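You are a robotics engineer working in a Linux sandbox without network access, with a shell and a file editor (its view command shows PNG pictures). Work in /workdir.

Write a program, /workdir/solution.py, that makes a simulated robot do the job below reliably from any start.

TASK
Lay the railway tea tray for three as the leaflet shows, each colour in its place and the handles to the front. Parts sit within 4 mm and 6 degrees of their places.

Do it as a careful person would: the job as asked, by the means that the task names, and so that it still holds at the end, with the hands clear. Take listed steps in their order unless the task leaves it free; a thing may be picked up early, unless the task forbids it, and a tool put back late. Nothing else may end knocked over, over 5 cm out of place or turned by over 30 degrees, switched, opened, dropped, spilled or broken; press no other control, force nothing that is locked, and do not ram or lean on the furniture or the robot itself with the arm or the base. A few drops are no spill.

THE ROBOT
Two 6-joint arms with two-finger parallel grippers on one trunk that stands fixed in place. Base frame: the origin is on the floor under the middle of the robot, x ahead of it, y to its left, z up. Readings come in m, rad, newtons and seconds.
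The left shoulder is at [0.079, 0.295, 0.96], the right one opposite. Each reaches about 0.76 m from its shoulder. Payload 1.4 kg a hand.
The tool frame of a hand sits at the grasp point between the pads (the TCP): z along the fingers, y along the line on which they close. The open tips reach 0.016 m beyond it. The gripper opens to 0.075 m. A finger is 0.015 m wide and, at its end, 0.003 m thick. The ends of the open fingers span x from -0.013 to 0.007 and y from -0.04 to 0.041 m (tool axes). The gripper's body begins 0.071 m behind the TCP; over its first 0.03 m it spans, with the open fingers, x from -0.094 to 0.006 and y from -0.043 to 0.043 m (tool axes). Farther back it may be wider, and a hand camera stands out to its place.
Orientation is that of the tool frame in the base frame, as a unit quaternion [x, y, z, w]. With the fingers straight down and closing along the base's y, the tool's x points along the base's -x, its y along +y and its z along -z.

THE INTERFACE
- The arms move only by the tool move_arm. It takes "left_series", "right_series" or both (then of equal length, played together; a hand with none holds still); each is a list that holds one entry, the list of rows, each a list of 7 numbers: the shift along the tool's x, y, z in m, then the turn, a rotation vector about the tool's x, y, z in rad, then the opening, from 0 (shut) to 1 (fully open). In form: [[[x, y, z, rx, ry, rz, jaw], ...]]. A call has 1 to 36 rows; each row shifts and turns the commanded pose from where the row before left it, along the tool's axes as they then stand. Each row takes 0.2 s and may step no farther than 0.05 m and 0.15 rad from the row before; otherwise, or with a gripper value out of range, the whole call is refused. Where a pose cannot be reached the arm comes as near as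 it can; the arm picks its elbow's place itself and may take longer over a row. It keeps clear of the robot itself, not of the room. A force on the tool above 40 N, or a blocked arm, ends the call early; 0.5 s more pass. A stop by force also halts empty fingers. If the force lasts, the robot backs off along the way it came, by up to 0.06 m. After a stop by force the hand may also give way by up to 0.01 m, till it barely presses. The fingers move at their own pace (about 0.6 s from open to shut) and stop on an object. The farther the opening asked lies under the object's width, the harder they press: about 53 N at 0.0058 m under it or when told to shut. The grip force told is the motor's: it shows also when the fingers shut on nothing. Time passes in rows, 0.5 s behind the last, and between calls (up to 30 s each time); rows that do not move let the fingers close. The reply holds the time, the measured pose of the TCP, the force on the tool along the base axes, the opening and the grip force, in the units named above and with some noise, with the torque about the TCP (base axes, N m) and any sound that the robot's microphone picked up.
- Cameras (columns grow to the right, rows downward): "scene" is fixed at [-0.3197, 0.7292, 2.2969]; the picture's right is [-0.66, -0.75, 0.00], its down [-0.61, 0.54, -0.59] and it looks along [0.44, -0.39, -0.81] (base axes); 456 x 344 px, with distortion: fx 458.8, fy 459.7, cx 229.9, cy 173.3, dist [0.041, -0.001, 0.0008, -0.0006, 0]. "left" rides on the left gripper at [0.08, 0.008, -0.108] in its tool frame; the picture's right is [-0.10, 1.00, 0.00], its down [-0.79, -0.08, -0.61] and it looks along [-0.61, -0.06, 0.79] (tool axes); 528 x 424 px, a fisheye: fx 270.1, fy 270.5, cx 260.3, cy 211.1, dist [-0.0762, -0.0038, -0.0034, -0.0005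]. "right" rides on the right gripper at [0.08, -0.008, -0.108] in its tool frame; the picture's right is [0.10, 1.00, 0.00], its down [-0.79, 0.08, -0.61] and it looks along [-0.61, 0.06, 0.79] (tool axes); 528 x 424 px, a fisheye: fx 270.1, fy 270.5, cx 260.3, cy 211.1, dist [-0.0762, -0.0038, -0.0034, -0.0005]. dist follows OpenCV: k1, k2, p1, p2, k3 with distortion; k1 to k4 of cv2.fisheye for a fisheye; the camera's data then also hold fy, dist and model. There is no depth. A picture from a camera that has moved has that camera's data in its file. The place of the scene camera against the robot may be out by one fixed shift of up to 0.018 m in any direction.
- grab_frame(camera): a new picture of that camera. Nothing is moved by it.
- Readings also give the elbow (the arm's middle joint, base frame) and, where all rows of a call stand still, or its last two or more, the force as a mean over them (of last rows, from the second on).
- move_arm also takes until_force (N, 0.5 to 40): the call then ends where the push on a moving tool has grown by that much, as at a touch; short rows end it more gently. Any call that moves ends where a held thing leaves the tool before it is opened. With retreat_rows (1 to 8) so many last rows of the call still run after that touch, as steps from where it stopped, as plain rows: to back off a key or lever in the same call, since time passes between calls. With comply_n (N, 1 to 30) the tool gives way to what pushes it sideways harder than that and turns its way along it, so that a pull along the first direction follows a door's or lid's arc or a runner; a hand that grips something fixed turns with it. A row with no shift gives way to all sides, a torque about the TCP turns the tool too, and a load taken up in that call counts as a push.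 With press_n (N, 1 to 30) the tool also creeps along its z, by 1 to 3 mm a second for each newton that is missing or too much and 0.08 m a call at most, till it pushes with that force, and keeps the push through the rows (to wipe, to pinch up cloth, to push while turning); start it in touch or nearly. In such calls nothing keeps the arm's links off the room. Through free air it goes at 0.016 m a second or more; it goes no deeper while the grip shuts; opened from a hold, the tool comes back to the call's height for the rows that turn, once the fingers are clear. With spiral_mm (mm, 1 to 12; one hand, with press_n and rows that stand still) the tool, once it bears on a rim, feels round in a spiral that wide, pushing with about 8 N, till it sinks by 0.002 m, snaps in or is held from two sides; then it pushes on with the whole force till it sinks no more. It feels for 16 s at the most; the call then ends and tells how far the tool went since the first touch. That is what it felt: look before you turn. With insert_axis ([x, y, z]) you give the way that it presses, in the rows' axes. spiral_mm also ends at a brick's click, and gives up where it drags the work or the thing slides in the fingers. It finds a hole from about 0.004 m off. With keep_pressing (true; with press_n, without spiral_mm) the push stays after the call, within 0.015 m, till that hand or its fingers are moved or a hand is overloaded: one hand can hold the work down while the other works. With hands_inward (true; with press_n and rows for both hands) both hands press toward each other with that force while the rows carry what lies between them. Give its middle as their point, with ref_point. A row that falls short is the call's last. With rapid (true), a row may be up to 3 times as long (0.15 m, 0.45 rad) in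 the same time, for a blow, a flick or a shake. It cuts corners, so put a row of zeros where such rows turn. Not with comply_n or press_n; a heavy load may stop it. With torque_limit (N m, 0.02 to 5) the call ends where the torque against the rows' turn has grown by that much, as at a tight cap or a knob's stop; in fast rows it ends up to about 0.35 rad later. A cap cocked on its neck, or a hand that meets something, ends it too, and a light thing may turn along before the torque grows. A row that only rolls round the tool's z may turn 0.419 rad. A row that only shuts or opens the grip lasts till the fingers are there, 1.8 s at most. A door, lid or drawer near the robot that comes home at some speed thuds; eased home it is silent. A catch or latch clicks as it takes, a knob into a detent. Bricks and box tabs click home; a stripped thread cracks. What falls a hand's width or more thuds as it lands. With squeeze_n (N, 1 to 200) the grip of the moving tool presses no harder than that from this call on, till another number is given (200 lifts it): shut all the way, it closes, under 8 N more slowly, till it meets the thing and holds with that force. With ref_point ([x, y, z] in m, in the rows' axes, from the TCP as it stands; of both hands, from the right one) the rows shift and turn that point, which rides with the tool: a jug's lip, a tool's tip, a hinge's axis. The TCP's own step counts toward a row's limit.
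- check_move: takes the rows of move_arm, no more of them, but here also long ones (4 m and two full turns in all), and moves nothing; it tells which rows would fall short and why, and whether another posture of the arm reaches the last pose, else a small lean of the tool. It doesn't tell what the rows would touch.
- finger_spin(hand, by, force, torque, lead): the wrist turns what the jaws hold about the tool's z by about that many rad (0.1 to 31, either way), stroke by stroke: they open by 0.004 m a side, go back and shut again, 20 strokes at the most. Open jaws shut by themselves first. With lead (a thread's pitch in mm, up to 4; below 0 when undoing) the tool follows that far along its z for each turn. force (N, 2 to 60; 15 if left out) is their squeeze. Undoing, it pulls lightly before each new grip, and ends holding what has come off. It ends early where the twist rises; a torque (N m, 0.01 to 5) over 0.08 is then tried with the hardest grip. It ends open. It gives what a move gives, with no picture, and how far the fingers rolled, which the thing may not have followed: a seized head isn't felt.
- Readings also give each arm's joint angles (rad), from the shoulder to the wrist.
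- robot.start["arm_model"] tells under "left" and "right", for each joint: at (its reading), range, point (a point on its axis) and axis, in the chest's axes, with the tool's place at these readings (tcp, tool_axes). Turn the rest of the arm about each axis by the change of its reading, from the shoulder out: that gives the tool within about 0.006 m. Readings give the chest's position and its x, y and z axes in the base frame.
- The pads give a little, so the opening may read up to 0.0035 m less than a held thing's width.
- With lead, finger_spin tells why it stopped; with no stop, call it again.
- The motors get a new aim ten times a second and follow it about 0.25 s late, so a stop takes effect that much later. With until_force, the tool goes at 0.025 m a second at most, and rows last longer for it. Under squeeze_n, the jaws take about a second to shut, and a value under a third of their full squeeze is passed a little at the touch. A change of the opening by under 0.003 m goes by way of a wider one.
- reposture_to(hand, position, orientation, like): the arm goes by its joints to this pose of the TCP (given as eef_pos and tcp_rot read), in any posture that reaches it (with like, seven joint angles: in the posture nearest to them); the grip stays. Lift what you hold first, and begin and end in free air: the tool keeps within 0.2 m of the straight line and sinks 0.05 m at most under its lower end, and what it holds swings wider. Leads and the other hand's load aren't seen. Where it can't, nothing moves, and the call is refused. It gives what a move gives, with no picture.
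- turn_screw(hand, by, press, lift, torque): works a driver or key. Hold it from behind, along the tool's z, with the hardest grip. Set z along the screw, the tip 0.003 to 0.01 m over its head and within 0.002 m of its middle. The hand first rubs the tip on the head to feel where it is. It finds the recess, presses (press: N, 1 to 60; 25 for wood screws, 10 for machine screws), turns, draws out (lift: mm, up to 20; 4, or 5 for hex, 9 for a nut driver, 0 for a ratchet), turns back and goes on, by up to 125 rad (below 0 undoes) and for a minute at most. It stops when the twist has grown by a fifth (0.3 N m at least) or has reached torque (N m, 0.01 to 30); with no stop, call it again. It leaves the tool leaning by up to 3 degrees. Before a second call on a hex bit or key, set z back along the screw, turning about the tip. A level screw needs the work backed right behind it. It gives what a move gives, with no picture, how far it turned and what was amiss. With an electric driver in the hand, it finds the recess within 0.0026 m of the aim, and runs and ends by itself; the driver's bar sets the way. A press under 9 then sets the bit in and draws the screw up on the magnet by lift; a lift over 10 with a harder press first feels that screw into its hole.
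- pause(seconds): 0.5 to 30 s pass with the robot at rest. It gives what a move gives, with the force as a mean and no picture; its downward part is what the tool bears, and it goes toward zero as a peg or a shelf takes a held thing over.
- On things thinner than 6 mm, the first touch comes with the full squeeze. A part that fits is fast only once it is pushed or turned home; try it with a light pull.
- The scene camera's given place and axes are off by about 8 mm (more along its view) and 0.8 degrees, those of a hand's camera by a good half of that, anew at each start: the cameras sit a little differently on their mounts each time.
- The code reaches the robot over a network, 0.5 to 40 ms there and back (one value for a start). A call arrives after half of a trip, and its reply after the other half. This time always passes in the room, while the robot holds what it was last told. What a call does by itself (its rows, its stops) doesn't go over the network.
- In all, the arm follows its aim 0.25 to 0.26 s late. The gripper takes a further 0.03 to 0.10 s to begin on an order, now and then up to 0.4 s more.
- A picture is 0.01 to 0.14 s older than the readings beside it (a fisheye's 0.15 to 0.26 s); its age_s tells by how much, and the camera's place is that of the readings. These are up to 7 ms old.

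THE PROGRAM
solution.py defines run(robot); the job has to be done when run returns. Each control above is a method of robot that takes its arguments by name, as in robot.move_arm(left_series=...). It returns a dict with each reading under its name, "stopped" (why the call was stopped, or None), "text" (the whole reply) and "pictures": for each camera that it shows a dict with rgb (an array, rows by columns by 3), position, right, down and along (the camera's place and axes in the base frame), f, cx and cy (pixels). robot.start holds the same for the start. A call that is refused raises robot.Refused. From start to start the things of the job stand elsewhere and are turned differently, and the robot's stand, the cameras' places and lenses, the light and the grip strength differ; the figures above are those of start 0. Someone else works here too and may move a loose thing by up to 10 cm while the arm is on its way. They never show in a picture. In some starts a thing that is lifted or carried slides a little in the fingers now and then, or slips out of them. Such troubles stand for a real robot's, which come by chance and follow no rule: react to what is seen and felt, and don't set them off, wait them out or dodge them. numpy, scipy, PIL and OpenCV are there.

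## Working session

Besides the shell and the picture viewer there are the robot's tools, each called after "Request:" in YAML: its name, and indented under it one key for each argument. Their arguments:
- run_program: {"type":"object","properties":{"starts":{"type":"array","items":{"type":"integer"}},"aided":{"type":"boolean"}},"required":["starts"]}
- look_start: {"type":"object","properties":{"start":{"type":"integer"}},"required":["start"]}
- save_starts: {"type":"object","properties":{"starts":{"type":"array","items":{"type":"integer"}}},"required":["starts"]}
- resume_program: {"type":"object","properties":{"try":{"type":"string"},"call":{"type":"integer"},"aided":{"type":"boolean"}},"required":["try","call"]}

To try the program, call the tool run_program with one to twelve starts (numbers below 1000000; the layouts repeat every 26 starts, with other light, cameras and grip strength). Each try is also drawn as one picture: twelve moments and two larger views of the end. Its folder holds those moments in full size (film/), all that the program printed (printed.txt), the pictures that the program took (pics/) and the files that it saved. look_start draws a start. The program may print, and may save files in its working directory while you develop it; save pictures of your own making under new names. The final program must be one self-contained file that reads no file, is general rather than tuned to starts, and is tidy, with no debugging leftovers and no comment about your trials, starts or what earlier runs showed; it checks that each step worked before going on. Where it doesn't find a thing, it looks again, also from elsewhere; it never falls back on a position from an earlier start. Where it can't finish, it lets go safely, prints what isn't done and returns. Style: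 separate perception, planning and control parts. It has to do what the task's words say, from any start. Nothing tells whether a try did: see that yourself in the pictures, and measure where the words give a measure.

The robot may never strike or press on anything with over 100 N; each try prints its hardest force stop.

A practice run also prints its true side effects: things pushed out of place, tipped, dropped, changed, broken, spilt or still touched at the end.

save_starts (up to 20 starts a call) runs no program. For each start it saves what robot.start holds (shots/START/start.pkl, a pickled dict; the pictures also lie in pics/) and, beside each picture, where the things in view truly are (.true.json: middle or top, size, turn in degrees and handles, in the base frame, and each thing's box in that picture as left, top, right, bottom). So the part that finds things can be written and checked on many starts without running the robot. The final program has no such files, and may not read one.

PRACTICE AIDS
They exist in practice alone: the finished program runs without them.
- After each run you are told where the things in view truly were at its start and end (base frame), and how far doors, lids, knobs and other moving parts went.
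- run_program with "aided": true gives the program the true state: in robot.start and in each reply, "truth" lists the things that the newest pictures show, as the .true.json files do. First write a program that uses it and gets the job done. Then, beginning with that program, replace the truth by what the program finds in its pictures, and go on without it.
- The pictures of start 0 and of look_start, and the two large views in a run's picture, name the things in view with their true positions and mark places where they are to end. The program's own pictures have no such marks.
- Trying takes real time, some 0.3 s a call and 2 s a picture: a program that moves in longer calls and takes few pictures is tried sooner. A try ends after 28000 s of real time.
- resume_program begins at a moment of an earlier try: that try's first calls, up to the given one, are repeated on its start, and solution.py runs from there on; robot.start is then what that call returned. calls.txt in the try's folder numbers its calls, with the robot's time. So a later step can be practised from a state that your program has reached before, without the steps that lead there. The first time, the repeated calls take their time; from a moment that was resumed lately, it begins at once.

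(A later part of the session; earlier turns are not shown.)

```bash
cd /workdir; cat src/k_plan.py src/l_moves.py
```

```text
# ---------------------------------------------------------------------------
# Planning: hand poses and the ways between them
# ---------------------------------------------------------------------------

def hand_pose(position, facing, lean):
    """Fingers down and closing level, the camera behind them, leaned forward by lean."""
    return pose(position, Z * facing) @ turned(Y, np.pi - lean)


def facing_of(tools):
    return np.arctan2(-tools[..., 0, 1], tools[..., 1, 1])


def bearing(side, position):
    offset = np.asarray(position) - arm_base(side)
    return np.arctan2(offset[..., 1], offset[..., 0])


def within_range(joints, margin):
    return ((joints > JOINT_LOW + margin) & (joints < JOINT_HIGH - margin)).all(axis=-1)


def straight_path(start, goal, step):
    whole = inverse(start) @ goal
    count = int(max(length(whole[:3, 3]) / step, length(turn_of(whole)) / 0.1)) + 1
    return [between(start, goal, (index + 1) / count) for index in range(count)]


def swing_path(side, start, goal):
    """A way round the arm's base on which what the hand holds stays upright."""
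    ends = []
    for tool in (start, goal):
        swing, facing = bearing(side, tool[:3, 3]), facing_of(tool)
        ends.append(([length((tool[:3, 3] - arm_base(side))[:2]), tool[2, 3], swing, wrapped(facing - swing)],
                     inverse(pose(tool[:3, 3], Z * facing)) @ tool))
    (first, first_lean), (last, last_lean) = ends
    change = np.subtract(last, first)
    way = length(change[:3] * [1, 1, max(first[0], last[0])])
    turn = np.hypot(change[2] + change[3], length(turn_of(inverse(first_lean) @ last_lean)))
    count = int(1.3 * max(way / 0.04, turn / 0.13)) + 2
    path = []
    for time in np.linspace(0, 1, count + 1)[1:]:
        share = time - 0.3 * np.sin(2 * np.pi * time) / (2 * np.pi)
        radius, height, swing, twist = first + share * change
        position = [*(arm_base(side)[:2] + radius * np.array([np.cos(swing), np.sin(swing)])), height]
        path.append(pose(position, Z * (swing + twist)) @ between(first_lean, last_lean, share))
    return path


def joint_path(side, start, goal):
    """A way on which all joints turn evenly, so that none meets its end."""
    first, last = np.nan_to_num(joints_for(side, np.array([start, goal])))
    count = int(np.abs(last - first).max() / 0.08) + 2
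    return [*tool_pose(side, np.linspace(first, last, count + 1)[1:-1]), goal]


def polar_pose(side, radius, swing, height, twist, lean):
    """A hand pose about the arm's base; swing and twist, in degrees, count outward."""
    swing, twist = np.array([swing, twist]) * DEG * SIDES[side]
    x, y = arm_base(side)[:2] + radius * np.array([np.cos(swing), np.sin(swing)])
    return hand_pose((x, y, height), swing + twist, lean * DEG)


def drawn_in(side, tool, radius):
    """The pose moved toward the arm's base till it is within this radius of it."""
    offset = (tool[:3, 3] - arm_base(side)) * [1, 1, 0]
    return pose(unit(offset) * min(0, radius - length(offset))) @ tool


# Balls (x, y, z, radius) that fill the open hand, its camera and the wrist, in the tool frame.
HAND_BALLS = mm((0, 39, 11, 5), (0, 41, -3, 7), (0, 43, -20, 8), (-20, 40, -20, 7), (-3, 52, -52, 12),
                (-26, 46, -45, 10), (-48, 42, -55, 8), (-10, 20, -88, 18), (-45, 20, -88, 18), (-78, 25, -88, 18),
                (-25, 48, -85, 16), (-44, 0, -130, 38), (30, 0, -118, 14), (60, 0, -115, 14), (86, 7, -116, 22),
                (-44, 35, -175, 38), (-85, 0, -175, 38))
HAND_BALLS = np.unique(np.vstack([HAND_BALLS, HAND_BALLS * [1, -1, 1, 1]]), axis=0)
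# Boxes round the robot's own parts, as the left hand finds them.
SHELF, PEDESTAL = ([-1, -0.425, 0.79], [0.168, 0.425, 0.86]), ([-1, 0.245, 0.8], [0.11, 0.355, 0.985])
OTHER_ARM, OTHER_HAND = ([-1, -0.6, 0.8], [0.16, -0.24, 2]), ([0, -0.6, 1.0], [0.4, -0.34, 2])
UPPER_ARM_RADIUS = 0.05
PARKED = (0.27, 35, 1.03, 0, 12)
CRUISE = TABLE_Z + 0.15  # the height of a carried part's foot


def box_gap(points, low, high):
    beyond = np.maximum(low - points, points - high)
    return length(np.maximum(beyond, 0)) + np.minimum(beyond.max(axis=-1), 0)


def hand_balls(tools):
    return np.einsum("...ij,nj->...ni", tools[..., :3, :3], HAND_BALLS[:, :3]) + tools[..., None, :3, 3]


def robot_gap(side, joints, points):
    """How far points of a hand are from the robot's frame, from their own upper arm and from the parked arm."""
    shoulder = pose(arm_base(side)) @ turned(Z, joints[..., 0]) @ pose(SHOULDER * X) @ turned(Y, joints[..., 1])
    local = (points - shoulder[..., None, :3, 3]) @ shoulder[..., :3, :3]
    gaps = [box_gap(points * [1, SIDES[side], 1], *box) for box in (SHELF, PEDESTAL, OTHER_ARM, OTHER_HAND)]
    return np.min([*gaps, box_gap(local, 0 * Z, UPPER_ARM * Z) - UPPER_ARM_RADIUS], axis=0)


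class Obstacles:
    """Distances to what stands on the table, some parts aside."""

    def __init__(self, scene, but=()):
        self.tray, self.leaflet = scene.tray, scene.leaflet
        self.posts = [post for part in scene.parts if part not in but and not part.lost for post in part.posts]

    def gap(self, points):
        gap = box_gap(carry(inverse(self.tray), points), [*-TRAY_HALF, -1], [*TRAY_HALF, 0.026])
        for x, y, top, radius in self.posts:
            aside, above = np.hypot(points[..., 0] - x, points[..., 1] - y) - radius, points[..., 2] - top
            gap = np.minimum(gap, np.where((aside > 0) & (above > 0), np.hypot(aside, above), np.maximum(aside, above)))
        if self.leaflet is None:
            local, half = carry(inverse(self.tray), points) - X * 0.11, LEAFLET_HALF + 0.1
        else:
            local, half = carry(inverse(self.leaflet), points), LEAFLET_HALF
        stand = box_gap(local, [0, -half, -1], [LEAFLET_DEPTH, half, LEAFLET_RISE[2]])
        return np.minimum(gap, np.maximum(stand, local @ LEAFLET_FACING) - 0.005)

    def hand_gap(self, errors, tools):
        """How near a hand at these poses comes to anything; the robot keeps off itself by its readings."""
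        joints = np.nan_to_num(errors.motor_joints(tools))
        balls, as_read = hand_balls(tools), hand_balls(tool_pose(errors.side, joints))
        gaps = [self.gap(balls), balls[..., 2] - TABLE_Z + 0.005,
                robot_gap(errors.side, joints, balls), robot_gap(errors.side, joints, as_read)]
        return (np.min(gaps, axis=0) - HAND_BALLS[:, 3]).min(axis=-1)


def slack(errors, tools):
    """How far, in rad, the arm stays from its joints' ends and from a straight elbow."""
    joints = errors.motor_joints(tools)
    ends = np.minimum(joints - JOINT_LOW, JOINT_HIGH - joints).min(axis=-1)
    return np.nan_to_num(np.minimum(ends, (joints[..., 2] - STRAIGHT_ELBOW) / 3), nan=-1)


def perch(errors, tool, height):
    """A pose above this one that the arm can reach at that height."""
    above = lifted(tool, max(0, height - tool[2, 3]))
    outward = unit((above[:3, 3] - arm_base(errors.side)) * [1, 1, 0])
    options = np.array([pose(outward * way) @ above for way in mm(0, -10, -20, -30, -40)])
    return options[np.minimum(slack(errors, options), 0.12).argmax()]


def route(errors, start, goal, obstacles, load=None):
    """A clear way between two poses, drawn in or raised as need be; load is a held part's pose in the hand."""
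    side = errors.side
    for way, rise, radius in itertools.product((swing_path, joint_path), (0, 0.05, 0.1),
                                               (1, 0.65, 0.58, 0.52, 0.46, 0.4, 0.33)):
        stops = [start, *(lifted(drawn_in(side, end, radius), rise) for end in (start, goal)), goal]
        path = [tool for first, last in itertools.pairwise(stops) if not np.allclose(first, last)
                for tool in way(side, first, last)] or [goal]
        tools = np.array([start, *path])
        gaps = obstacles.hand_gap(errors, tools)
        if load is not None:
            feet = np.array([carry(tool @ load, spokes(8) * PART_RADIUS) for tool in tools])
            gaps = np.minimum(gaps, obstacles.gap(feet).min(axis=1))
        if slack(errors, tools[1:]).min() > 0.03 and gaps.min() > min(0.025, gaps[0], gaps[-1]) - 0.004:
            return path
    return None


def round_tray(side, tray):
    """Polar poses for close looks at the tray from different sides."""
    swing = bearing(side, tray[:3, 3]) / DEG * SIDES[side]
    radius = min(length((tray[:3, 3] - arm_base(side))[:2]), 0.52)
    return [(radius - 0.04, swing + 15, 0.93, -55, 20), (radius, swing, 0.92, 0, 30),
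            (radius - 0.05, swing - 10, 0.95, 45, 18)]


def viewpoints(errors, place, obstacles):
    """Hand poses from which the camera has a good look at a place, the best first, with their costs."""
    tools, costs = [], []
    for twist, lean, slant, way in itertools.product((0, -30, 30, -60, 60), range(-10, 51, 10),
                                                     (12, 22), (0.26, 0.33, 0.42)):
        tool = hand_pose((0, 0, 0), bearing(errors.side, place) + twist * DEG, lean * DEG)
        sight = (tool @ turned(Y, -slant * DEG))[:3, 2]
        tools.append(pose(place - sight * way - (tool @ errors.mount)[:3, 3]) @ tool)
        costs.append(10 * way + abs(lean + slant - 35) / 25 + abs(twist) / 100 + (slant < 20) / 4)
    tools = np.array(tools)
    good = (slack(errors, tools) > 0.12) & (obstacles.hand_gap(errors, tools) > 0.03) & (tools[:, 2, 3] > CRUISE + 0.01)
    return [(costs[index], tools[index]) for index in np.argsort(costs) if good[index]]


# ---------------------------------------------------------------------------
# Planning: which hand takes a part how, and where it puts it
# ---------------------------------------------------------------------------

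FACINGS = np.arange(0, 360, 10) * DEG
LEANS = np.array([-38, -30, -20, -10, 0, 10, 20, 30, 38, 46, 54, 62, 69, 75]) * DEG
GRIPS = np.array([[hand_pose(0 * Z, facing, lean) for lean in LEANS] for facing in FACINGS])
SIDE_GRIPS = np.array([hand_pose(0 * Z, (90 - 90 * sign + roll) * DEG, sign * lean * DEG)
                       for sign in (1, -1) for roll in (-28, -14, 0, 14, 28) for lean in range(30, 145, 6)])
CLEAR_OF_HANDLE = np.abs(np.sin(FACINGS))[:, None] < np.where(LEANS < 50 * DEG, 0.7, 0.4)
PINCHES = mm(0, 10, 16, 21, 25)  # ever nearer the fingertips, for a part that is out of reach otherwise
RELAY_COST = 2.0
DIP = 4 * DEG  # of the far edge of a part that enters a close fit


@dataclass
class Transfer:
    part: Part
    side: str
    grip: np.ndarray  # the tool's pose in the part's frame
    goal: np.ndarray  # the part's pose when it is put down
    cost: float
    final: bool = False  # into its seat, or else onto the table to be gripped anew


def grips_on(hold, turns, pinch):
    """The tool's poses, with these turns, in the frame of a part that it holds."""
    return pose(Z * hold.height) @ turns @ pose(-Z * max(pinch, hold.pinch))


def straight_lift(shape, frames):
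    """How far a part has to go straight up to be clear of what it stands in."""
    return 0.03 if np.min(shape.underside(frames)) < TABLE_Z + 0.005 else shape.sink + 0.02


def grip_costs(errors, shape, frames, grips, obstacles):
    """How awkward each grip is on a part at this pose, or at each of many."""
    tools = frames @ grips
    inward = unit((arm_base(errors.side) - tools[..., :3, 3]) * [1, 1, 0])
    shifts = 0 * Z, Z * straight_lift(shape, frames), Z * (CRUISE - np.min(shape.underside(frames))) + inward * 0.03
    room = np.min([slack(errors, shifted(tools, shift)) for shift in shifts], axis=0)
    twist = wrapped(facing_of(tools) - bearing(errors.side, tools[..., :3, 3]))
    lean = np.arctan2(-tools[..., 2, 0], -tools[..., 2, 2])
    costs = (((lean - 15 * DEG) / (35 * DEG)) ** 2 + 0.3 * twist ** 2 + 4 * tools[..., 2, 1] ** 2
             + 3 * np.exp(-np.abs(room) / 0.12))
    good = room > 0.06
    if obstacles and good.any():
        gaps = obstacles.hand_gap(errors, tools[good])
        costs[good] += np.where(gaps > 0.004, 4 * np.exp(-np.abs(gaps) / 0.008), np.inf)
    return np.where(good, costs, np.inf)


def handle_costs(shape):
    if shape is not HOLDER:
        return 0
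    return np.where(CLEAR_OF_HANDLE, np.sin(FACINGS)[:, None] ** 2, np.inf)


def by_turn(costs):
    """Costs by hand, turn of the part about its axis, facing and lean, from those of the unturned part."""
    return np.stack([np.roll(costs, -turn, axis=1) for turn in range(len(FACINGS))], axis=1)


def cheapest(transfers):
    return min((transfer for transfer in transfers if transfer and np.isfinite(transfer.cost)),
               key=lambda transfer: transfer.cost, default=None)


class Planner:
    """Plans the next move of one part, as if the ignored parts were not there."""

    def __init__(self, scene, part, ignored=()):
        self.scene, self.part, self.shape = scene, part, part.shape
        self.ignored = [part, *ignored]
        self.obstacles = Obstacles(scene, but=scene.stack_at(part.frame) + self.ignored)

    def costs(self, frames, grips, obstacles=None):
        return np.array([grip_costs(errors, self.shape, frames, grips, obstacles)
                         for errors in self.scene.calibration.errors.values()])

    def taking_costs(self, grips):
        """The costs of gripping the part where it is: higher with no sight of it, or like a grip that failed."""
        costs, tools = self.costs(self.part.stance, grips, self.obstacles), self.part.stance @ grips
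        for side, cost in zip(SIDES, costs):
            sight = np.linspace((tools @ camera_mount(side))[..., :3, 3], self.part.middle, 12)
            cost += 1.5 * (self.obstacles.gap(sight).min(axis=0) < 0)
            for tool in [tool for name, tool in self.part.failures if name == side]:
                cost += 2 * np.exp(-(((tools - tool) / [0.4, 0.4, 0.4, 0.03]) ** 2).sum(axis=(-2, -1)))
        return costs[:, None]

    def free_spots(self, cell):
        spots = self.scene.ground(cell, margin=0.05).reshape(-1, 3)
        room = 0.075 if self.shape is HOLDER or self.part.is_lying else 0.055
        spots = spots[(self.obstacles.gap(spots) > room) & (spots[:, 0] < 0.7)]
        return spots[self.scene.is_table(spots)]

    def pick(self, costs, grips, goal, final=False):
        """The best transfer in a table of costs by hand, turn at the goal, facing and lean."""
        side, turn, facing, lean = np.unravel_index(costs.argmin(), costs.shape)
        return Transfer(self.part, list(SIDES)[side], grips[facing, lean], goal @ turned(Z, FACINGS[turn]),
                        costs.min(), final)

    def best_spot(self, spots, grips, total, best=None):
        """The best transfer to one of these spots; total gives its whole costs from those at the spot."""
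        def by_way_of(spot, obstacles=None):
            return self.pick(total(by_turn(self.costs(pose(spot), grips, obstacles))), grips, pose(spot))

        for hope in sorted(map(by_way_of, spots), key=lambda transfer: transfer.cost):
            if hope.cost < (best.cost if best else np.inf):
                best = cheapest([best, by_way_of(hope.goal[:3, 3], self.obstacles)])
        return best

    def toward(self, seat, pinch):
        """A move of the standing part: to its seat, or to a free spot from which it gets there."""
        grips, goal = grips_on(self.part.hold, GRIPS, pinch), self.scene.goal_for(seat)
        taking = self.taking_costs(grips) + handle_costs(self.shape)
        beside_goal = Obstacles(self.scene, but=self.scene.stack_at(goal) + self.ignored)
        entering = self.costs(goal, grips @ turned(Y, DIP * self.shape.is_close_fit))
        seating = 1.5 * by_turn(np.maximum(entering, self.costs(goal, grips, beside_goal)))
        seating[..., (LEANS < -15 * DEG) | (LEANS > 50 * DEG)] += 5 * RELAY_COST  # the camera would see too little
        if self.shape is HOLDER:
            seating = seating[:, :1]
        direct = self.pick(taking + seating, grips, goal, final=True)
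        onward = seating.min(axis=1, keepdims=True) + handle_costs(self.shape) + RELAY_COST
        if direct.cost <= taking.min() + onward.min():
            return cheapest([direct])
        return self.best_spot(self.free_spots(0.025), grips, best=cheapest([direct]),
                              total=lambda there: taking + there + (there + onward).min(axis=(0, 2, 3))[:, None, None])

    def away_from(self, places):
        """A move of the standing part to a free spot that is well clear of these places."""
        grips, spots = grips_on(self.part.hold, GRIPS, 0), self.free_spots(0.04)
        taking = self.taking_costs(grips) + handle_costs(self.shape)
        clear = length((spots[:, None] - places)[..., :2]).min(axis=1) > 0.2
        return self.best_spot(spots[clear], grips, lambda there: taking + there)

    def righting(self, pinch=0.0):
        """A move of the part that lies on its side: stood up on a free spot, or laid where that can be done."""
        grips = grips_on(self.part.hold, SIDE_GRIPS, max(pinch, 0.007))
        places = np.array([pose(spot, Z * turn) for spot in self.free_spots(0.05) for turn in FACINGS[::3]])
        if not places.size:
            return None
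        goals = np.array([places @ self.shape.tipped(tilt) for tilt in (self.shape.righted, self.shape.fallen)])
        standing, lying = (self.costs(frames[:, None], grips, self.obstacles) for frames in goals)
        standing += 3 * length((places - self.scene.tray)[:, None, :2, 3])
        onward = (lying + standing.min(axis=1, keepdims=True)).min(axis=(0, 2))[:, None] + RELAY_COST
        costs = self.taking_costs(grips) + np.array([standing, lying + onward])
        laid, side, place, grip = np.unravel_index(costs.argmin(), costs.shape)
        return cheapest([Transfer(self.part, list(SIDES)[side], grips[grip], goals[laid, place], costs.min())])


def plan_move(scene, part, seat, ignored=()):
    """The next move of a part on its way to a seat, or None."""
    planner = Planner(scene, part, ignored)
    plans = map(planner.righting, PINCHES[::2]) if part.is_lying else map(partial(planner.toward, seat), PINCHES)
    return next(filter(None, plans), None)


def plan_clearing(scene, part, seat):
    """A move that takes another loose part out of this one's way, or None."""
    for other in sorted(scene.known(but=part), key=lambda other: length(other.middle - part.middle))[:4]:
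        if other.seat is None and plan_move(scene, part, seat, [other]):
            planner, places = Planner(scene, other), [part.middle, other.middle, scene.goal_for(seat)[:3, 3]]
            transfer = planner.righting() if other.is_lying else planner.away_from(np.array(places))
            if transfer:
                return transfer
    return None


def next_move(scene, seat):
    """The best move toward filling a seat, or None if no part for it is seen within reach."""
    parts = scene.candidates(seat)
    return (cheapest(plan_move(scene, part, seat) for part in parts)
            or cheapest(plan_clearing(scene, part, seat) for part in parts))


def centred(in_hand):
    """A part's pose in the tool frame once the closing fingers have pushed it into their middle."""
    result = pose(turn=np.cross(in_hand[:3, 2], in_hand[:3, 2] * [1, 0, 1])) @ in_hand
    result[1, 3] = 0
    return result


def release_height(shape, in_hand):
    """How high over its seat a part is let go, so that neither it nor a fingertip presses a loose fit aside."""
    tips = carry(inverse(in_hand), FINGER[1:3])[:, 2]
    return 0 if shape.is_close_fit else np.clip(shape.sink - tips.min(), 0.001, 0.006)


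def entry_stages(shape, ahead):
    """The poses, in its seat's frame, through which a part is lowered.

    A close fit is entered with the far edge dipped: that edge finds the hole
    first and is brought up to its wall, so that the rest can follow.
    """
    if not shape.is_close_fit:
        return [pose(Z * (shape.sink + 0.004)), pose(Z * 0.014)]
    dip = np.cross(Z, ahead) * DIP
    return [pose(-ahead * 0.0012 + Z * (shape.sink + 0.005), dip), pose(-ahead * 0.001 + Z * shape.sink, dip),
            pose(ahead * 0.0012 + Z * (shape.sink - 0.002), dip), pose(ahead * 0.0005 + Z * 0.002, dip / 2)]
```

```bash
cd /workdir; cat src/m_control.py src/o_worker.py
```

```text
# ---------------------------------------------------------------------------
# Control: moving one hand to true poses despite soft, sticking joints
# ---------------------------------------------------------------------------

class Setback(Exception):
    """A step did not go as planned."""


class Friction:
    """A Kalman filter on how far each joint trails its command.

    The values are each joint's sag, and the half width of the band in which it
    sticks. The strain, from -1 to 1, tells where in that band the command lies.
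    """
    USUAL = np.array([0, -4, -2, -1, 0, 0] + [4, 14, 8, 7, 5, 5]) / 1000
    SPREAD = np.array([1.5, 5, 5, 4, 2.5, 2] + [1.2, 3, 2, 2, 1.5, 1.5]) / 1000
    DRIFT = np.array([1.2, 2, 2.5, 2.5, 1.5, 1] + [0] * 6) / 1000  # from one move to the next
    NOISE = np.array([0.015, 0.015, 0.015, 0.0005])  # of the tool's three axes and its position

    def __init__(self):
        self.values, self.covariance = self.USUAL.copy(), np.diag(self.SPREAD ** 2)
        self.strain = np.zeros(6)

    @property
    def lag(self):
        return self.values[:6] + self.strain * self.values[6:]

    def forget(self, share):
        kept = (1 - share) ** np.repeat([1, 0.2], 6)
        self.values = self.USUAL + kept * (self.values - self.USUAL)
        self.covariance = np.outer(kept, kept) * self.covariance + np.diag((1 - kept ** 2) * self.SPREAD ** 2)

    def turn(self, change):
        self.strain = np.clip(self.strain + change / 0.002, -1, 1)
        self.forget(1 - np.exp(-np.abs(change).max()))

    def learn(self, side, command, joints, tip):
        tips = tool_pose(side, joints + 1e-5 * np.eye(7, 6)) @ pose(tip)
        slopes = ((tips[:6] - tips[6]) / self.NOISE).reshape(6, -1) / 1e-5
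        effect = np.hstack([np.eye(6), np.diag(self.strain)])
        covariance = self.covariance + np.diag(self.DRIFT ** 2)
        gain = covariance @ effect.T @ np.linalg.inv(effect @ covariance @ effect.T
                                                     + np.linalg.inv(slopes @ slopes.T + np.eye(6)))
        self.values = self.values + gain @ (command - joints - self.lag)
        self.covariance = covariance - gain @ effect @ covariance


class Hand:
    ROW_SHIFT, ROW_TURN, MOST_ROWS = 0.045, 0.14, 36

    def __init__(self, robot, side, calibration):
        self.robot, self.side, self.calibration = robot, side, calibration
        self.lens = Fisheye(robot.start["pictures"][side])
        self.joints, self.heading = None, np.zeros(6)
        self.read(robot.start)
        self.command = self.joints.copy()
        self.aim = self.tool
        self.adrift = True  # the robot's own command is not known
        self.jaw = 1.0
        self.friction = Friction()
        self.tip = np.zeros(3)  # the point of the tool frame that has to be placed well

    @property
    def errors(self):
        return self.calibration.errors[self.side]

    @property
    def tool(self):
        """Where the tool really is."""
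        return self.errors.true_tool(self.joints, self.heading)

    def call(self, control, **arguments):
        try:
            return getattr(self.robot, control)(**arguments)
        except self.robot.Refused as refusal:
            raise Setback(f"the robot refused a call: {refusal}") from refusal

    def read(self, reply):
        self.position = np.array(reply[f"{self.side}_eef_pos"])
        self.angles = list(reply[f"{self.side}_joint angles"])
        self.opening = reply[f"{self.side}_opening"]
        self.force = np.array(reply.get(f"{self.side}_mean force", reply[f"{self.side}_wrist_force"]))
        turn = Rotation.from_quat(reply[f"{self.side}_tcp_rot"]).as_rotvec()
        joints = joints_for(self.side, pose(self.position, turn))
        if np.isnan(joints).any():
            angles = np.delete(self.angles, 2) - np.array([0, 0, 1, 0, 1, 0]) * np.pi / 2
            joints = angles * np.where([1, 0, 0, 0, 1, 1], SIDES[self.side] * np.array([-1, 1, 1, 1, 1, -1]), 1)
        if self.joints is not None:
            self.heading = np.clip(self.heading + (joints - self.joints) / np.maximum(BACKLASH, 0.002), -1, 1)
        self.joints = joints

    def come_to_rest(self):
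        for _ in range(4):
            before = self.position
            self.read(self.call("pause", seconds=0.5))
            if length(self.position - before) < 0.0006:
                break

    def look(self):
        """Takes a picture once the arm is at rest, since a picture is older than the readings."""
        self.come_to_rest()
        picture = self.call("grab_frame", camera=self.side)["pictures"][self.side]
        read = pose(self.position)
        axes = np.stack([picture["right"], picture["down"], picture["along"]], axis=1)
        read[:3, :3] = axes @ self.errors.designed_mount[:3, :3].T
        joints = joints_for(self.side, read)
        joints = self.joints if np.isnan(joints).any() else joints
        return View(picture["rgb"], self.lens, self.errors, joints, self.heading, self.opening)

    def send(self, commands, rest=1, **options):
        """Runs through these joint commands, then stands still for some rows."""
        rows, last = [], tool_pose(self.side, self.command)
        for command in commands:
            goal = tool_pose(self.side, command)
            whole = inverse(last) @ goal
            count = int(max(length(whole[:3, 3]) / self.ROW_SHIFT, length(turn_of(whole)) / self.ROW_TURN)) + 1
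            for stop in [between(last, goal, (index + 1) / count) for index in range(count)]:
                step, last = inverse(last) @ stop, stop
                rows.append([*step[:3, 3].tolist(), *turn_of(step).tolist(), self.jaw])
            self.command = command
        rows += [[0.0] * 6 + [self.jaw]] * rest
        for first in range(0, len(rows), self.MOST_ROWS):
            series = {f"{self.side}_series": [rows[first:first + self.MOST_ROWS]]}
            try:
                reply = self.call("move_arm", **series, **options)
                self.read(reply)
                if reply["stopped"] or "out of reach" in reply["text"]:
                    raise Setback((reply["stopped"] or f"the {self.side} arm fell short").split(";")[0])
            except Setback:
                self.command, self.aim, self.adrift = self.joints.copy(), self.tool, True
                raise

    def anchor(self):
        """Gives the arm its command as an absolute pose, since rows count from a command that a stop alters."""
        if self.adrift:
            goal = tool_pose(self.side, self.command)
            with suppress(Setback):
                self.read(self.call("reposture_to", hand=self.side, position=goal[:3, 3].tolist(), like=self.angles,
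                                    orientation=Rotation.from_matrix(goal[:3, :3]).as_quat().tolist()))
                self.adrift = False

    def follow(self, tools, free=True, **options):
        """Moves through true tool poses, leading each joint by its lag; a free move ends out of touch."""
        path, friction = self.errors.motor_joints(np.array(tools)), self.friction
        if not within_range(path, -0.1).all():
            raise Setback(f"a pose is out of the {self.side} arm's reach")
        commands, last = [], self.command - friction.lag - BACKLASH * friction.strain
        for joints in path:
            friction.turn(joints - last)
            last = joints
            commands.append(np.clip(joints + BACKLASH * friction.strain + friction.lag, JOINT_LOW, JOINT_HIGH))
        self.aim = tools[-1]
        self.send(commands, **options)
        if free:
            self.learn()

    def learn(self):
        joints = self.joints + BACKLASH * (self.friction.strain - self.heading)
        self.friction.learn(self.side, self.command, joints, self.tip)

    def glide(self, goal, step=0.02, **options):
        """Moves along a straight line."""
        self.follow(straight_path(self.aim, goal, step), **options)

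    @property
    def miss(self):
        """How far the tip is from where it is meant to be."""
        return carry(self.tool, self.tip) - carry(self.aim, self.tip)

    def settle(self, level=0.0008, height=0.0015, tries=8):
        """Works off what friction left of the last move."""
        for _ in range(tries):
            if length(self.miss[:2]) < level and abs(self.miss[2]) < height:
                break
            self.follow([self.aim])

    def grip(self, opening, **options):
        self.jaw = float(np.clip(opening / FULL_OPENING, 0, 1))
        self.friction.forget(0.7)
        self.send([], rest=3, **options)


# ---------------------------------------------------------------------------
# Control: taking a part and putting it down
# ---------------------------------------------------------------------------

class Worker(Scout):
    SQUEEZE = 25  # N
    TOUCH = 15  # N
    NUDGES = mm((0, 0, 0), (0, 0, 0), (0, 1, 0), (0, -1, 0), (1, 0, 0), (-1, 0, 0))

    def __init__(self, robot):
        super().__init__(robot)
        self.hold, self.origin = None, None  # how the held part was taken, and from where

    def take(self, transfer):
        self.use(transfer.side)
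        hand, part = self.hand, transfer.part
        view = self.look_at(part.middle, transfer.side)
        if view:
            self.locate(view, part, np.pi)
        grip = part.stance @ transfer.grip
        over = max(top for _, _, top, _ in part.posts) + 0.03 - grip[2, 3]
        self.travel(self.above(lifted(grip, over)))
        hand.glide(lifted(grip, over), rest=2)
        grip = self.locate(self.look(), part, 15 * DEG) @ transfer.grip
        hand.glide(lifted(grip, over - 0.005))
        hand.settle(level=0.003, height=0.006, tries=2)
        hand.glide(lifted(grip, 0.004), 0.008, until_force=self.TOUCH + 5)
        hand.glide(self.locate(self.look(), part, 15 * DEG) @ transfer.grip, 0.002)
        hand.settle(level=0.0012, tries=3)
        m = hand.miss
        before = inverse(hand.tool) @ part.frame
        hand.grip(0, squeeze_n=self.SQUEEZE)
        log('opening %.1f' % (hand.opening * 1e3), m * 1e3, hand.miss * 1e3)
        if abs(hand.opening - part.hold.width) > 0.006:
            raise Setback(f"the fingers did not close on the {part.kind.name}")
        self.held, self.in_hand, self.hold, self.origin = part, centred(before), part.hold, part.stance
        self.measure_held()
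        self.rise(straight_lift(part.shape, self.origin))
        self.measure_held()

    def locate(self, view, part, yaw):
        """Makes sure that a part and its neighbours still stand as planned for, and gives its pose."""
        fit = self.scene.fit_either_way([view], part, part.frame, 0.004, 0.002, 0.01, yaw)
        log('aim', (fit.frame - part.frame)[:3, 3] * 1e3, 'share %.2f' % fit.share, 'turn %.1f' % (yaw_of(inverse(part.frame) @ fit.frame) / DEG))
        part.missing = fit.is_in_view and fit.share < part.shape.proof
        self.expect_no_change(part.frame)
        if fit.is_in_view:
            turn, part.frame = turn_of(inverse(part.frame) @ fit.frame), fit.frame
            if length(turn) > 12 * DEG:
                raise Setback(f"the {part.kind.name} is turned otherwise than expected")
        return part.stance

    def expect_no_change(self, frame):
        for part in self.scene.parts:
            if part.missing and not part.lost and length((part.frame - frame)[:2, 3]) < 0.2:
                raise Setback(f"the {part.kind.name} is no longer where it was")

    def is_gripping(self):
        return self.held is not None and abs(self.hand.opening - self.hold.width) < 0.008

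    def measure_held(self):
        """Takes a picture and finds how the held part lies in the fingers."""
        part, view = self.held, self.look()
        if not self.is_gripping():
            raise Setback(f"the {part.kind.name} has slipped out of the fingers")
        fit = self.scene.fit_held(view, part, self.in_hand, self.hold)
        log('held', (inverse(view.tool) @ fit.frame)[:3, 3] * 1e3, 'change', (fit.frame - part.frame)[:3, 3] * 1e3, 'axis', fit.frame[:2, 2] / DEG, 'share %.2f' % fit.share)
        if fit.share > part.shape.proof:
            part.frame, self.in_hand = fit.frame, inverse(view.tool) @ fit.frame
        self.hand.tip = self.in_hand[:3, 3]
        return view

    def holding_at(self, frame):
        """The tool's pose that gives the held part this pose."""
        return frame @ inverse(self.in_hand)

    def bring(self, goal):
        """Carries the held part to above this pose."""
        self.travel(self.above(self.holding_at(goal)))
        self.measure_held()

    def lower(self, frames, step):
        """Lowers the held part through these poses, or till it is stopped; tells whether it got there."""
        hand = self.hand
        tools = [hand.aim, *map(self.holding_at, frames)]
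        with suppress(Setback):
            hand.follow([tool for ends in itertools.pairwise(tools) for tool in straight_path(*ends, step)],
                        free=False, until_force=self.TOUCH)
            return length(hand.miss) < 0.004
        return False

    def set_down(self, goal):
        self.bring(goal)
        self.expect_no_change(goal)
        self.hand.glide(self.holding_at(lifted(goal, 0.015)), rest=2)
        self.measure_held()
        self.hand.glide(self.holding_at(lifted(goal, 0.007)), 0.004)
        self.lower([lifted(goal, -0.001)], 0.002)
        self.let_go()

    def insert(self, goal):
        """Lowers the held part into its seat, and lets go once a picture shows that it is down."""
        hand, shape, scene = self.hand, self.held.shape, self.scene
        self.bring(goal)
        stages = entry_stages(shape, unit(np.cross(hand.aim[:3, 1], Z)) @ goal[:3, :3])
        for nudge in self.NUDGES:
            hand.glide(self.holding_at(lifted(goal @ stages[0], 0.012)), 0.012, rest=2)
            hand.anchor()
            tray = scene.tray_in(self.measure_held())
            if tray is None:
                raise Setback("the tray is not where it was")
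            target = tray @ inverse(scene.tray) @ goal
            entry, *way = (target @ pose(nudge) @ stage for stage in stages)
            hand.glide(self.holding_at(lifted(entry, 0.005)), 0.003)
            hand.glide(self.holding_at(entry), 0.002)
            m0 = hand.miss
            hand.settle(level=max(0.001, shape.play / 3), height=0.002)
            m = hand.miss
            log('tray', (target - goal)[:3, 3] * 1e3, 'hover', m0 * 1e3, 'settled', m * 1e3)
            if self.lower(way, shape.play * 1.2) and not shape.is_close_fit:
                hand.learn()
            m = hand.miss
            home = lifted(target, release_height(shape, self.in_hand))
            if self.lower([home], 0.0015) and not shape.is_close_fit and length(hand.miss[:2]) > 0.0015:
                hand.learn()
                hand.settle(level=0.0015, height=0.003, tries=2)
            self.measure_held()
            high = (self.held.frame - home)[2, 3] + tilt_of(self.held.frame) * shape.profile[0, 0]
            log('mid', m * 1e3, 'down', hand.miss * 1e3, hand.force, 'seen', (self.held.frame - target)[:3, 3] * 1e3, 'high %.1f' % (high * 1e3))
            if high < 0.0045:
                self.let_go()
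                return
        raise Setback(f"the {self.held.kind.name} does not go in")

    def let_go(self):
        """Opens the fingers and lifts them clear."""
        hand, part = self.hand, self.held
        if part:
            part.frame = hand.tool @ self.in_hand
            part.missing = not (self.is_gripping() and part.shape.is_steady(part.frame))
        self.held, hand.tip = None, np.zeros(3)
        hand.grip(FULL_OPENING)
        hand.glide(lifted(hand.tool, np.clip(CRUISE + 0.06 - hand.tool[2, 3], 0, 0.045)), 0.012, rest=2)

    def recover(self):
        """Gets the hand empty and into free air; a part that it still holds is put back, or else down."""
        if self.is_gripping():
            with suppress(Setback):
                self.rise(self.held.shape.sink + 0.02)
                self.set_down(self.origin)
        if self.is_gripping():
            frame = self.hand.tool @ self.in_hand
            drop = self.held.shape.underside(frame) - self.scene.ground_height(frame[:3, 3])
            self.lower([lifted(frame, -drop)], 0.005)
        if self.held or self.hand.jaw < 1:
            self.let_go()
        self.rise(0.045)
```

```bash
cd /workdir; cat src/p_job.py src/n_scout.py src/c_arm.py
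```

```text
# ---------------------------------------------------------------------------
# The job
# ---------------------------------------------------------------------------

MOST_MOVES, MOST_SEARCHES = 12, 3  # for one seat in one round
ROUNDS = 3


def attempt(worker, step, *arguments):
    """Runs a step and tells whether it went well; after a setback the hand is got free again."""
    try:
        step(*arguments)
        return True
    except Setback as setback:
        print(f"Setback: {setback}.")
        with suppress(Setback):
            worker.recover()
        return False


def take_stock(worker, seat):
    """Looks for whatever is not where it was, and all over the table for what this seat needs."""
    scene = worker.scene
    if scene.tray_missing:
        worker.find_tray()
    for part in scene.parts:
        if part.missing and not part.lost:
            log('missing', part.kind.name)
            if part.kind is seat.kind and scene.is_open(seat) and scene.is_near(part, seat):
                worker.inspect(seat, part)
            worker.find_nearby(part)
    for part in scene.parts:
        if part.missing and part.kind is seat.kind and scene.is_open(seat):
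            worker.inspect(seat, part)
            worker.find_anywhere(part)


def carry_out(worker, transfer, seat):
    part = transfer.part
    log('=====', seat.name, transfer.side, 'lean %.0f' % (np.arctan2(-transfer.grip[2, 0], -transfer.grip[2, 2]) / DEG), 'cost %.1f' % transfer.cost, transfer.final, part.frame[:2, 3] * 1e3, transfer.goal[:2, 3] * 1e3, part.kind.name * (part.kind is not seat.kind), 'LYING' * int(part.is_lying))
    grip = transfer.side, part.stance @ transfer.grip
    try:
        worker.take(transfer)
        if transfer.final:
            worker.insert(transfer.goal)
            worker.scene.review(worker.hand.look(), seat, part)
        else:
            worker.set_down(transfer.goal)
    except Setback:
        part.failures.append(grip)
        raise
    worker.rise(0)


def fill(worker, seat):
    """Makes one move after the other till a part is seen to sit in this seat."""
    scene, moves, searches = worker.scene, 0, 0
    while scene.is_open(seat) and moves < MOST_MOVES and searches < MOST_SEARCHES:
        attempt(worker, take_stock, worker, seat)
        transfer = next_move(scene, seat) if scene.is_open(seat) else None
        if transfer:
            moves += 1
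            attempt(worker, carry_out, worker, transfer, seat)
        elif scene.is_open(seat):
            searches += 1
            print(f"Setback: no {seat.kind.name} is seen within reach.")
            for part in scene.candidates(seat):
                part.missing = True


def check_tray(worker):
    """Looks once more at the topmost part in each well."""
    for seat in {seat.well: seat for seat in SEATS if worker.scene.seated(seat)}.values():
        worker.inspect(seat, worker.scene.seated(seat))


def undone(scene):
    return [seat.name for seat in SEATS if not scene.seated(seat)]


def run(robot):
    worker = Worker(robot)
    if any(attempt(worker, worker.survey) for _ in range(2)):
        for _ in range(ROUNDS):
            for seat in SEATS:
                fill(worker, seat)
            if attempt(worker, check_tray, worker) and not undone(worker.scene):
                break
        attempt(worker, worker.park)
    names = undone(worker.scene)
    print(f"Not in place: {', '.join(names)}." if names else "The tray is laid.")
# ---------------------------------------------------------------------------
# Control: getting about and looking, with one hand at work and the other parked
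# ---------------------------------------------------------------------------

class Scout:
    # Radius, swing, height, twist and lean of the hand for the first pictures.
    SURVEY = [(0.25, 10, 1.0, 0, 0), (0.27, -25, 1.0, 0, 0), (0.33, -58, 1.02, 25, 8), (0.38, -30, 1.05, 0, 25),
              (0.42, -8, 1.06, 0, 35), (0.45, 6, 1.02, 0, 25), (0.43, 28, 1.02, -10, 22)]

    def __init__(self, robot):
        self.calibration = Calibration()
        self.hands = {side: Hand(robot, side, self.calibration) for side in SIDES}
        self.scene = Scene(self.calibration)
        self.hand = self.hands["left"]
        self.held, self.in_hand = None, None  # a part and its pose in the tool frame

    def use(self, side):
        if side != self.hand.side:
            self.park()
            self.hand = self.hands[side]

    def park(self):
        self.travel(polar_pose(self.hand.side, *PARKED))

    def travel(self, goal):
        load = self.in_hand if self.held else None
        path = route(self.hand.errors, self.hand.aim, goal, Obstacles(self.scene, but=[self.held]), load)
        if path is None:
            raise Setback(f"the {self.hand.side} hand has no clear way")
        self.hand.anchor()
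        self.hand.follow(path, rest=2)

    def above(self, tool):
        """The pose over this one from which it is safe to travel."""
        below = tool[2, 3] - self.held.shape.underside(tool @ self.in_hand) if self.held else 0.02
        return perch(self.hand.errors, tool, CRUISE + below)

    def rise(self, straight):
        """Goes straight up by so much at most, and on to the height for travelling."""
        hand = self.hand
        above = self.above(hand.aim)
        clear = lifted(hand.aim, min(straight, (above - hand.aim)[2, 3]))
        hand.follow(straight_path(hand.aim, clear, 0.012) + straight_path(clear, above, 0.025), rest=2)

    def look(self):
        view = self.hand.look()
        if self.held:
            self.held.frame = view.tool @ self.in_hand
        self.scene.check(view, self.held)
        return view

    def look_at(self, place, side=None):
        """Takes a picture of a place from a good viewpoint; None if there is none."""
        obstacles = Obstacles(self.scene)
        options = [(cost + (name != self.hand.side) / 2, name, tool) for name in ([side] if side else SIDES)
                   for cost, tool in viewpoints(self.calibration.errors[name], place, obstacles)]
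        for _, name, tool in sorted(options, key=lambda option: option[0])[:12:4]:
            with suppress(Setback):
                self.use(name)
                self.travel(tool)
                return self.look()
        return None

    def tour(self, hand, stops):
        """Takes a picture from each of these polar poses, which lie well above all things."""
        views = []
        for polar in stops:
            with suppress(Setback):
                hand.anchor()
                hand.follow(swing_path(hand.side, hand.aim, polar_pose(hand.side, *polar)), rest=2)
                views.append(hand.look())
        return views

    def survey(self):
        """Takes pictures of the whole table, calibrates the arms and finds the things."""
        calibration, scene = self.calibration, self.scene
        for hand in self.hands.values():
            hand.follow(swing_path(hand.side, hand.aim, polar_pose(hand.side, *PARKED)))
        for hand in self.hands.values():
            views = self.tour(hand, [*self.SURVEY, PARKED])
            calibration.sight_fingers(views)
            scene.survey += views
        calibration.tray = search_tray(scene.survey)
        if calibration.tray is None or not sum(calibration.sight_tray(view, rough=True) for view in scene.survey):
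            raise Setback("the tray is not to be seen")
        calibration.solve()
        for hand in self.hands.values():
            for view in self.tour(hand, [*round_tray(hand.side, scene.tray), PARKED]):
                scene.survey.append(view)
                calibration.sight_tray(view)
        calibration.solve()
        scene.begin()

    def find_tray(self):
        """Looks for the tray about where it was."""
        places = self.scene.tray[:3, 3] + np.array([0 * Y, 0.1 * Y, -0.1 * Y])
        if not self.scene.follow_tray(list(filter(None, map(self.look_at, places)))):
            raise Setback("the tray is not to be seen")

    def find(self, part, rounds):
        """Looks for a missing part at one round of places after the other."""
        views = []
        for places in rounds:
            if part.missing:
                views += filter(None, map(self.look_at, places))
                self.scene.search(views[-8:])

    def find_nearby(self, part):
        last = np.array([*part.middle[:2], TABLE_Z + 0.03])
        self.find(part, [[last + 0.04 * Y, last - 0.04 * Y], last + spokes(3) * 0.1])
        part.lost = part.missing

    def find_anywhere(self, part):
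        rows = self.scene.ground(0.22, margin=0.1).transpose(1, 0, 2).reshape(-1, 3)
        last = self.scene.tray if part.frame is None else part.frame
        self.find(part, itertools.batched(sorted(rows, key=lambda place: abs(place[1] - last[1, 3]).round(1)), 3))

    def inspect(self, seat, part):
        """Goes to look whether this part sits in this seat."""
        view = self.look_at(carry(self.scene.tray @ seat.frame, Z * part.shape.height / 2))
        if view:
            self.scene.review(view, seat, part)


# ---------------------------------------------------------------------------
# The arm: kinematics, and how the real arm departs from them
# ---------------------------------------------------------------------------

SIDES = {"left": 1, "right": -1}
UPPER_ARM = 0.264
FOREARM = np.array([0.245, 0, 0.06])
STRAIGHT_ELBOW = -np.arctan2(FOREARM[0], FOREARM[2])
WRIST = 0.074
SHOULDER = 0.02
LINKS = [(0, 0, 0), SHOULDER * X, UPPER_ARM * Z, FOREARM, WRIST * X, (0, 0, 0)]
JOINT_AXES = [Z, Y, Y, Y, Z, X]
JOINT_LOW = np.array([-2.58, -1.535, -1.535, -1.535, -1.535, -2.059])
JOINT_HIGH = np.array([2.58, 2.059, 1.483, 1.535, 1.535, 2.059])
TOOL = pose((0.1663, 0, -0.044), Y * np.pi / 2)
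FULL_OPENING = 0.075
BACKLASH = np.array([0.0027, 0.0005, 0, 0.0002, 0.001, 0.001])


def arm_base(side):
    return np.array([0.06, 0.3 * SIDES[side], 0.96])


def tool_pose(side, joints):
    result = pose(arm_base(side))
    for link, axis, angles in zip(LINKS, JOINT_AXES, np.moveaxis(joints, -1, 0)):
        result = result @ pose(link) @ turned(axis, angles)
    return result @ TOOL


def joints_for(side, tools):
    """The joint angles for one or many tool poses; NaN where the arm is too short."""
    hand = tools @ inverse(TOOL)
    x, y, z = np.moveaxis(hand[..., :3, 3] - arm_base(side), -1, 0)
    swing = np.arctan2(y, x)
    cos, sin = np.cos(swing)[..., None], np.sin(swing)[..., None]
    ahead = cos * hand[..., 0, :3] + sin * hand[..., 1, :3]
    aside = cos * hand[..., 1, :3] - sin * hand[..., 0, :3]
    pitch = np.arctan2(-hand[..., 2, 0], ahead[..., 0])
    yaw = np.arcsin(np.clip(aside[..., 0], -1, 1))
    roll = np.arctan2(-aside[..., 2], aside[..., 1])
    out = np.hypot(x, y) - SHOULDER - WRIST * np.cos(pitch)
    up = z + WRIST * np.sin(pitch)
    fore = length(FOREARM)
    stretch = (out ** 2 + up ** 2 - UPPER_ARM ** 2 - fore ** 2) / (2 * UPPER_ARM * fore)
    bend = np.arccos(np.where(np.abs(stretch) <= 1, stretch, np.nan))
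    lift = np.arctan2(out, up) - np.arctan2(fore * np.sin(bend), UPPER_ARM + fore * stretch)
    elbow = bend + STRAIGHT_ELBOW
    return np.stack([swing, lift, elbow, pitch - lift - elbow, yaw, roll], axis=-1)


def camera_mount(side):
    """The hand camera's pose in the tool frame, as designed."""
    position = np.array([0.0798, 0.0077 * SIDES[side], -0.1078])
    along = unit(np.array([-0.6094, -0.0598 * SIDES[side], 0.7906]))
    right = unit(np.cross(along, Z))
    mount = pose(position)
    mount[:3, :3] = np.stack([right, np.cross(along, right), along], axis=1)
    return mount


class ArmErrors:
    """Turns what the motors read into where the tool and its camera really are.

    The values are the shift and turn of the camera on its mount, an offset for
    each joint, the shift and lean of the arm's base, and the sag of the wrist.
    """
    USUAL = np.array([0] * 6 + [0, 0.012, 0, 0, 0, 0] + [0, 0, -0.004, 0, -0.015, 0.004])
    SPREAD = np.array([0.006] * 3 + [0.012] * 3 + [0.008, 0.015, 0.015, 0.045, 0.03, 0.02]
                      + [0.01] * 3 + [0.004, 0.008, 0.004])

    def __init__(self, side, values=USUAL):
        self.side = side
        self.values = np.array(values, float)
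        shift, turn = self.values[:3], self.values[3:6]
        self.designed_mount = camera_mount(side)
        self.mount = pose(turn=turn) @ self.designed_mount
        self.mount[:3, 3] = self.designed_mount[:3, 3] + shift
        base = arm_base(side)
        self.footing = pose(base + self.values[12:15], [*self.values[15:17], 0]) @ pose(-base)

    def true_joints(self, joints, heading):
        """The angles of the links; heading tells which way each motor last turned."""
        result = joints + self.values[6:12] - BACKLASH * heading
        result[3] += self.values[17] * np.cos(joints[1:4].sum())
        return result

    def true_tool(self, joints, heading):
        return self.footing @ tool_pose(self.side, self.true_joints(joints, heading))

    def motor_joints(self, tools):
        """The readings at which the tool really has these poses, backlash aside."""
        result = joints_for(self.side, inverse(self.footing) @ tools) - self.values[6:12]
        result[..., 3] -= self.values[17] * np.cos(result[..., 1:4].sum(axis=-1))
        return result
```

```bash
cd /workdir; awk '$2>560 && $2<700' runs/028_start1024/calls.txt | tr '\n' ';'; ls runs/028_start1024/pics | grep png | tr '\n' ' '
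```

```text
402 560.4 s move_arm;403 562.8 s move_arm;404 563.8 s pause;405 563.8 s grab_frame;406 566.5 s move_arm;407 567.5 s pause;408 567.5 s grab_frame;409 570.2 s move_arm;410 571.2 s pause;411 571.2 s grab_frame;412 573.5 s move_arm;413 574.5 s pause;414 574.5 s grab_frame;415 576.0 s move_arm;416 577.3 s move_arm;417 579.9 s move_arm;418 582.4 s move_arm;419 583.4 s pause;420 583.5 s grab_frame;421 584.9 s move_arm;422 586.6 s move_arm;423 587.7 s pause;424 587.7 s grab_frame;425 589.3 s move_arm;426 593.3 s move_arm;427 594.4 s pause;428 594.4 s grab_frame;429 596.4 s move_arm;430 598.0 s move_arm;431 599.0 s pause;432 599.0 s grab_frame;433 600.0 s move_arm;434 602.1 s move_arm;435 603.1 s pause;436 603.1 s grab_frame;437 604.5 s move_arm;438 606.7 s move_arm;439 607.7 s pause;440 607.8 s grab_frame;441 610.4 s move_arm;442 611.5 s pause;443 611.5 s grab_frame;444 614.7 s move_arm;445 615.7 s pause;446 615.8 s grab_frame;447 618.0 s move_arm;448 619.0 s pause;449 619.1 s grab_frame;450 620.5 s move_arm;451 621.9 s move_arm;452 624.9 s move_arm;453 627.4 s move_arm;454 628.4 s pause;455 628.5 s grab_frame;456 629.9 s move_arm;457 631.6 s move_arm;458 632.7 s pause;459 632.7 s grab_frame;460 634.3 s move_arm;461 638.5 s move_arm;462 639.6 s pause;463 639.6 s grab_frame;464 642.2 s move_arm;465 644.0 s move_arm;466 645.0 s pause;467 646.0 s pause;468 646.0 s grab_frame;469 647.0 s move_arm;470 649.6 s move_arm;471 650.6 s pause;472 650.6 s grab_frame;473 652.0 s move_arm;474 653.0 s move_arm;475 653.9 s move_arm;476 654.9 s move_arm;477 659.8 s move_arm;478 661.4 s move_arm;479 662.9 s move_arm;480 664.8 s move_arm;481 668.2 s move_arm;482 669.3 s pause;483 669.3 s grab_frame;484 671.9 s move_arm;485 673.2 s move_arm;486 675.6 s move_arm;487 676.6 s pause;488 676.7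 s grab_frame;489 678.5 s move_arm;490 679.5 s pause;491 679.5 s grab_frame;492 681.7 s move_arm;493 682.8 s pause;494 682.8 s grab_frame;495 684.6 s move_arm;496 685.6 s pause;497 685.6 s grab_frame;498 687.8 s move_arm;499 688.8 s pause;500 688.9 s grab_frame;501 690.7 s move_arm;502 691.7 s pause;503 691.7 s grab_frame;504 695.3 s move_arm;505 696.3 s pause;506 696.4 s grab_frame;507 698.4 s move_arm;000_left.png 000_right.png 000_scene.png 007_left.png 011_left.png 014_left.png 018_left.png 021_left.png 025_left.png 028_left.png 032_left.png 037_right.png 040_right.png 044_right.png 047_right.png 051_right.png 054_right.png 058_right.png 061_right.png 065_left.png 068_left.png 072_left.png 076_left.png 080_right.png 083_right.png 087_right.png 091_right.png 096_right.png 101_right.png 106_right.png 110_right.png 114_right.png 117_right.png 121_right.png 134_right.png 139_right.png 145_left.png 150_left.png 154_left.png 159_left.png 162_left.png 165_left.png 169_left.png 178_left.png 181_left.png 187_left.png 191_left.png 206_left.png 209_left.png 218_left.png 222_left.png 226_left.png 231_left.png 235_left.png 239_left.png 243_left.png 246_left.png 249_left.png 257_left.png 261_left.png 265_left.png 270_left.png 274_left.png 278_left.png 281_left.png 285_left.png 288_left.png 296_left.png 301_left.png 305_left.png 312_left.png 315_left.png 319_left.png 322_left.png 330_left.png 333_left.png 347_left.png 351_left.png 357_right.png 361_right.png 365_right.png 371_right.png 375_right.png 378_right.png 381_right.png 389_right.png 394_right.png 398_right.png 402_right.png 405_right.png 408_right.png 412_right.png 426_right.png 430_right.png 436_left.png 440_left.png 444_left.png 448_left.png 451_left.png 454_left.png 458_left.png 464_left.png 468_left.png 472_left.png 476_left.png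 480_left.png 485_left.png 488_left.png 491_left.png 494_left.png 500_left.png 504_left.png 509_left.png 514_left.png 518_left.png 529_left.png 535_left.png 538_left.png 541_left.png 544_left.png 547_left.png 550_left.png 553_left.png 557_left.png 561_left.png 566_left.png 569_left.png 572_left.png 575_left.png 582_left.png 586_left.png 592_right.png 596_right.png 600_right.png 604_right.png 607_right.png 610_right.png 613_right.png 619_right.png 623_right.png 628_right.png 632_left.png 635_left.png 638_left.png 641_left.png 644_left.png 647_left.png 650_left.png 653_left.png 656_left.png 660_left.png 663_left.png 666_left.png 669_left.png 672_left.png 675_left.png 678_left.png 681_left.png 684_left.png 688_left.png 691_left.png 694_left.png 
```

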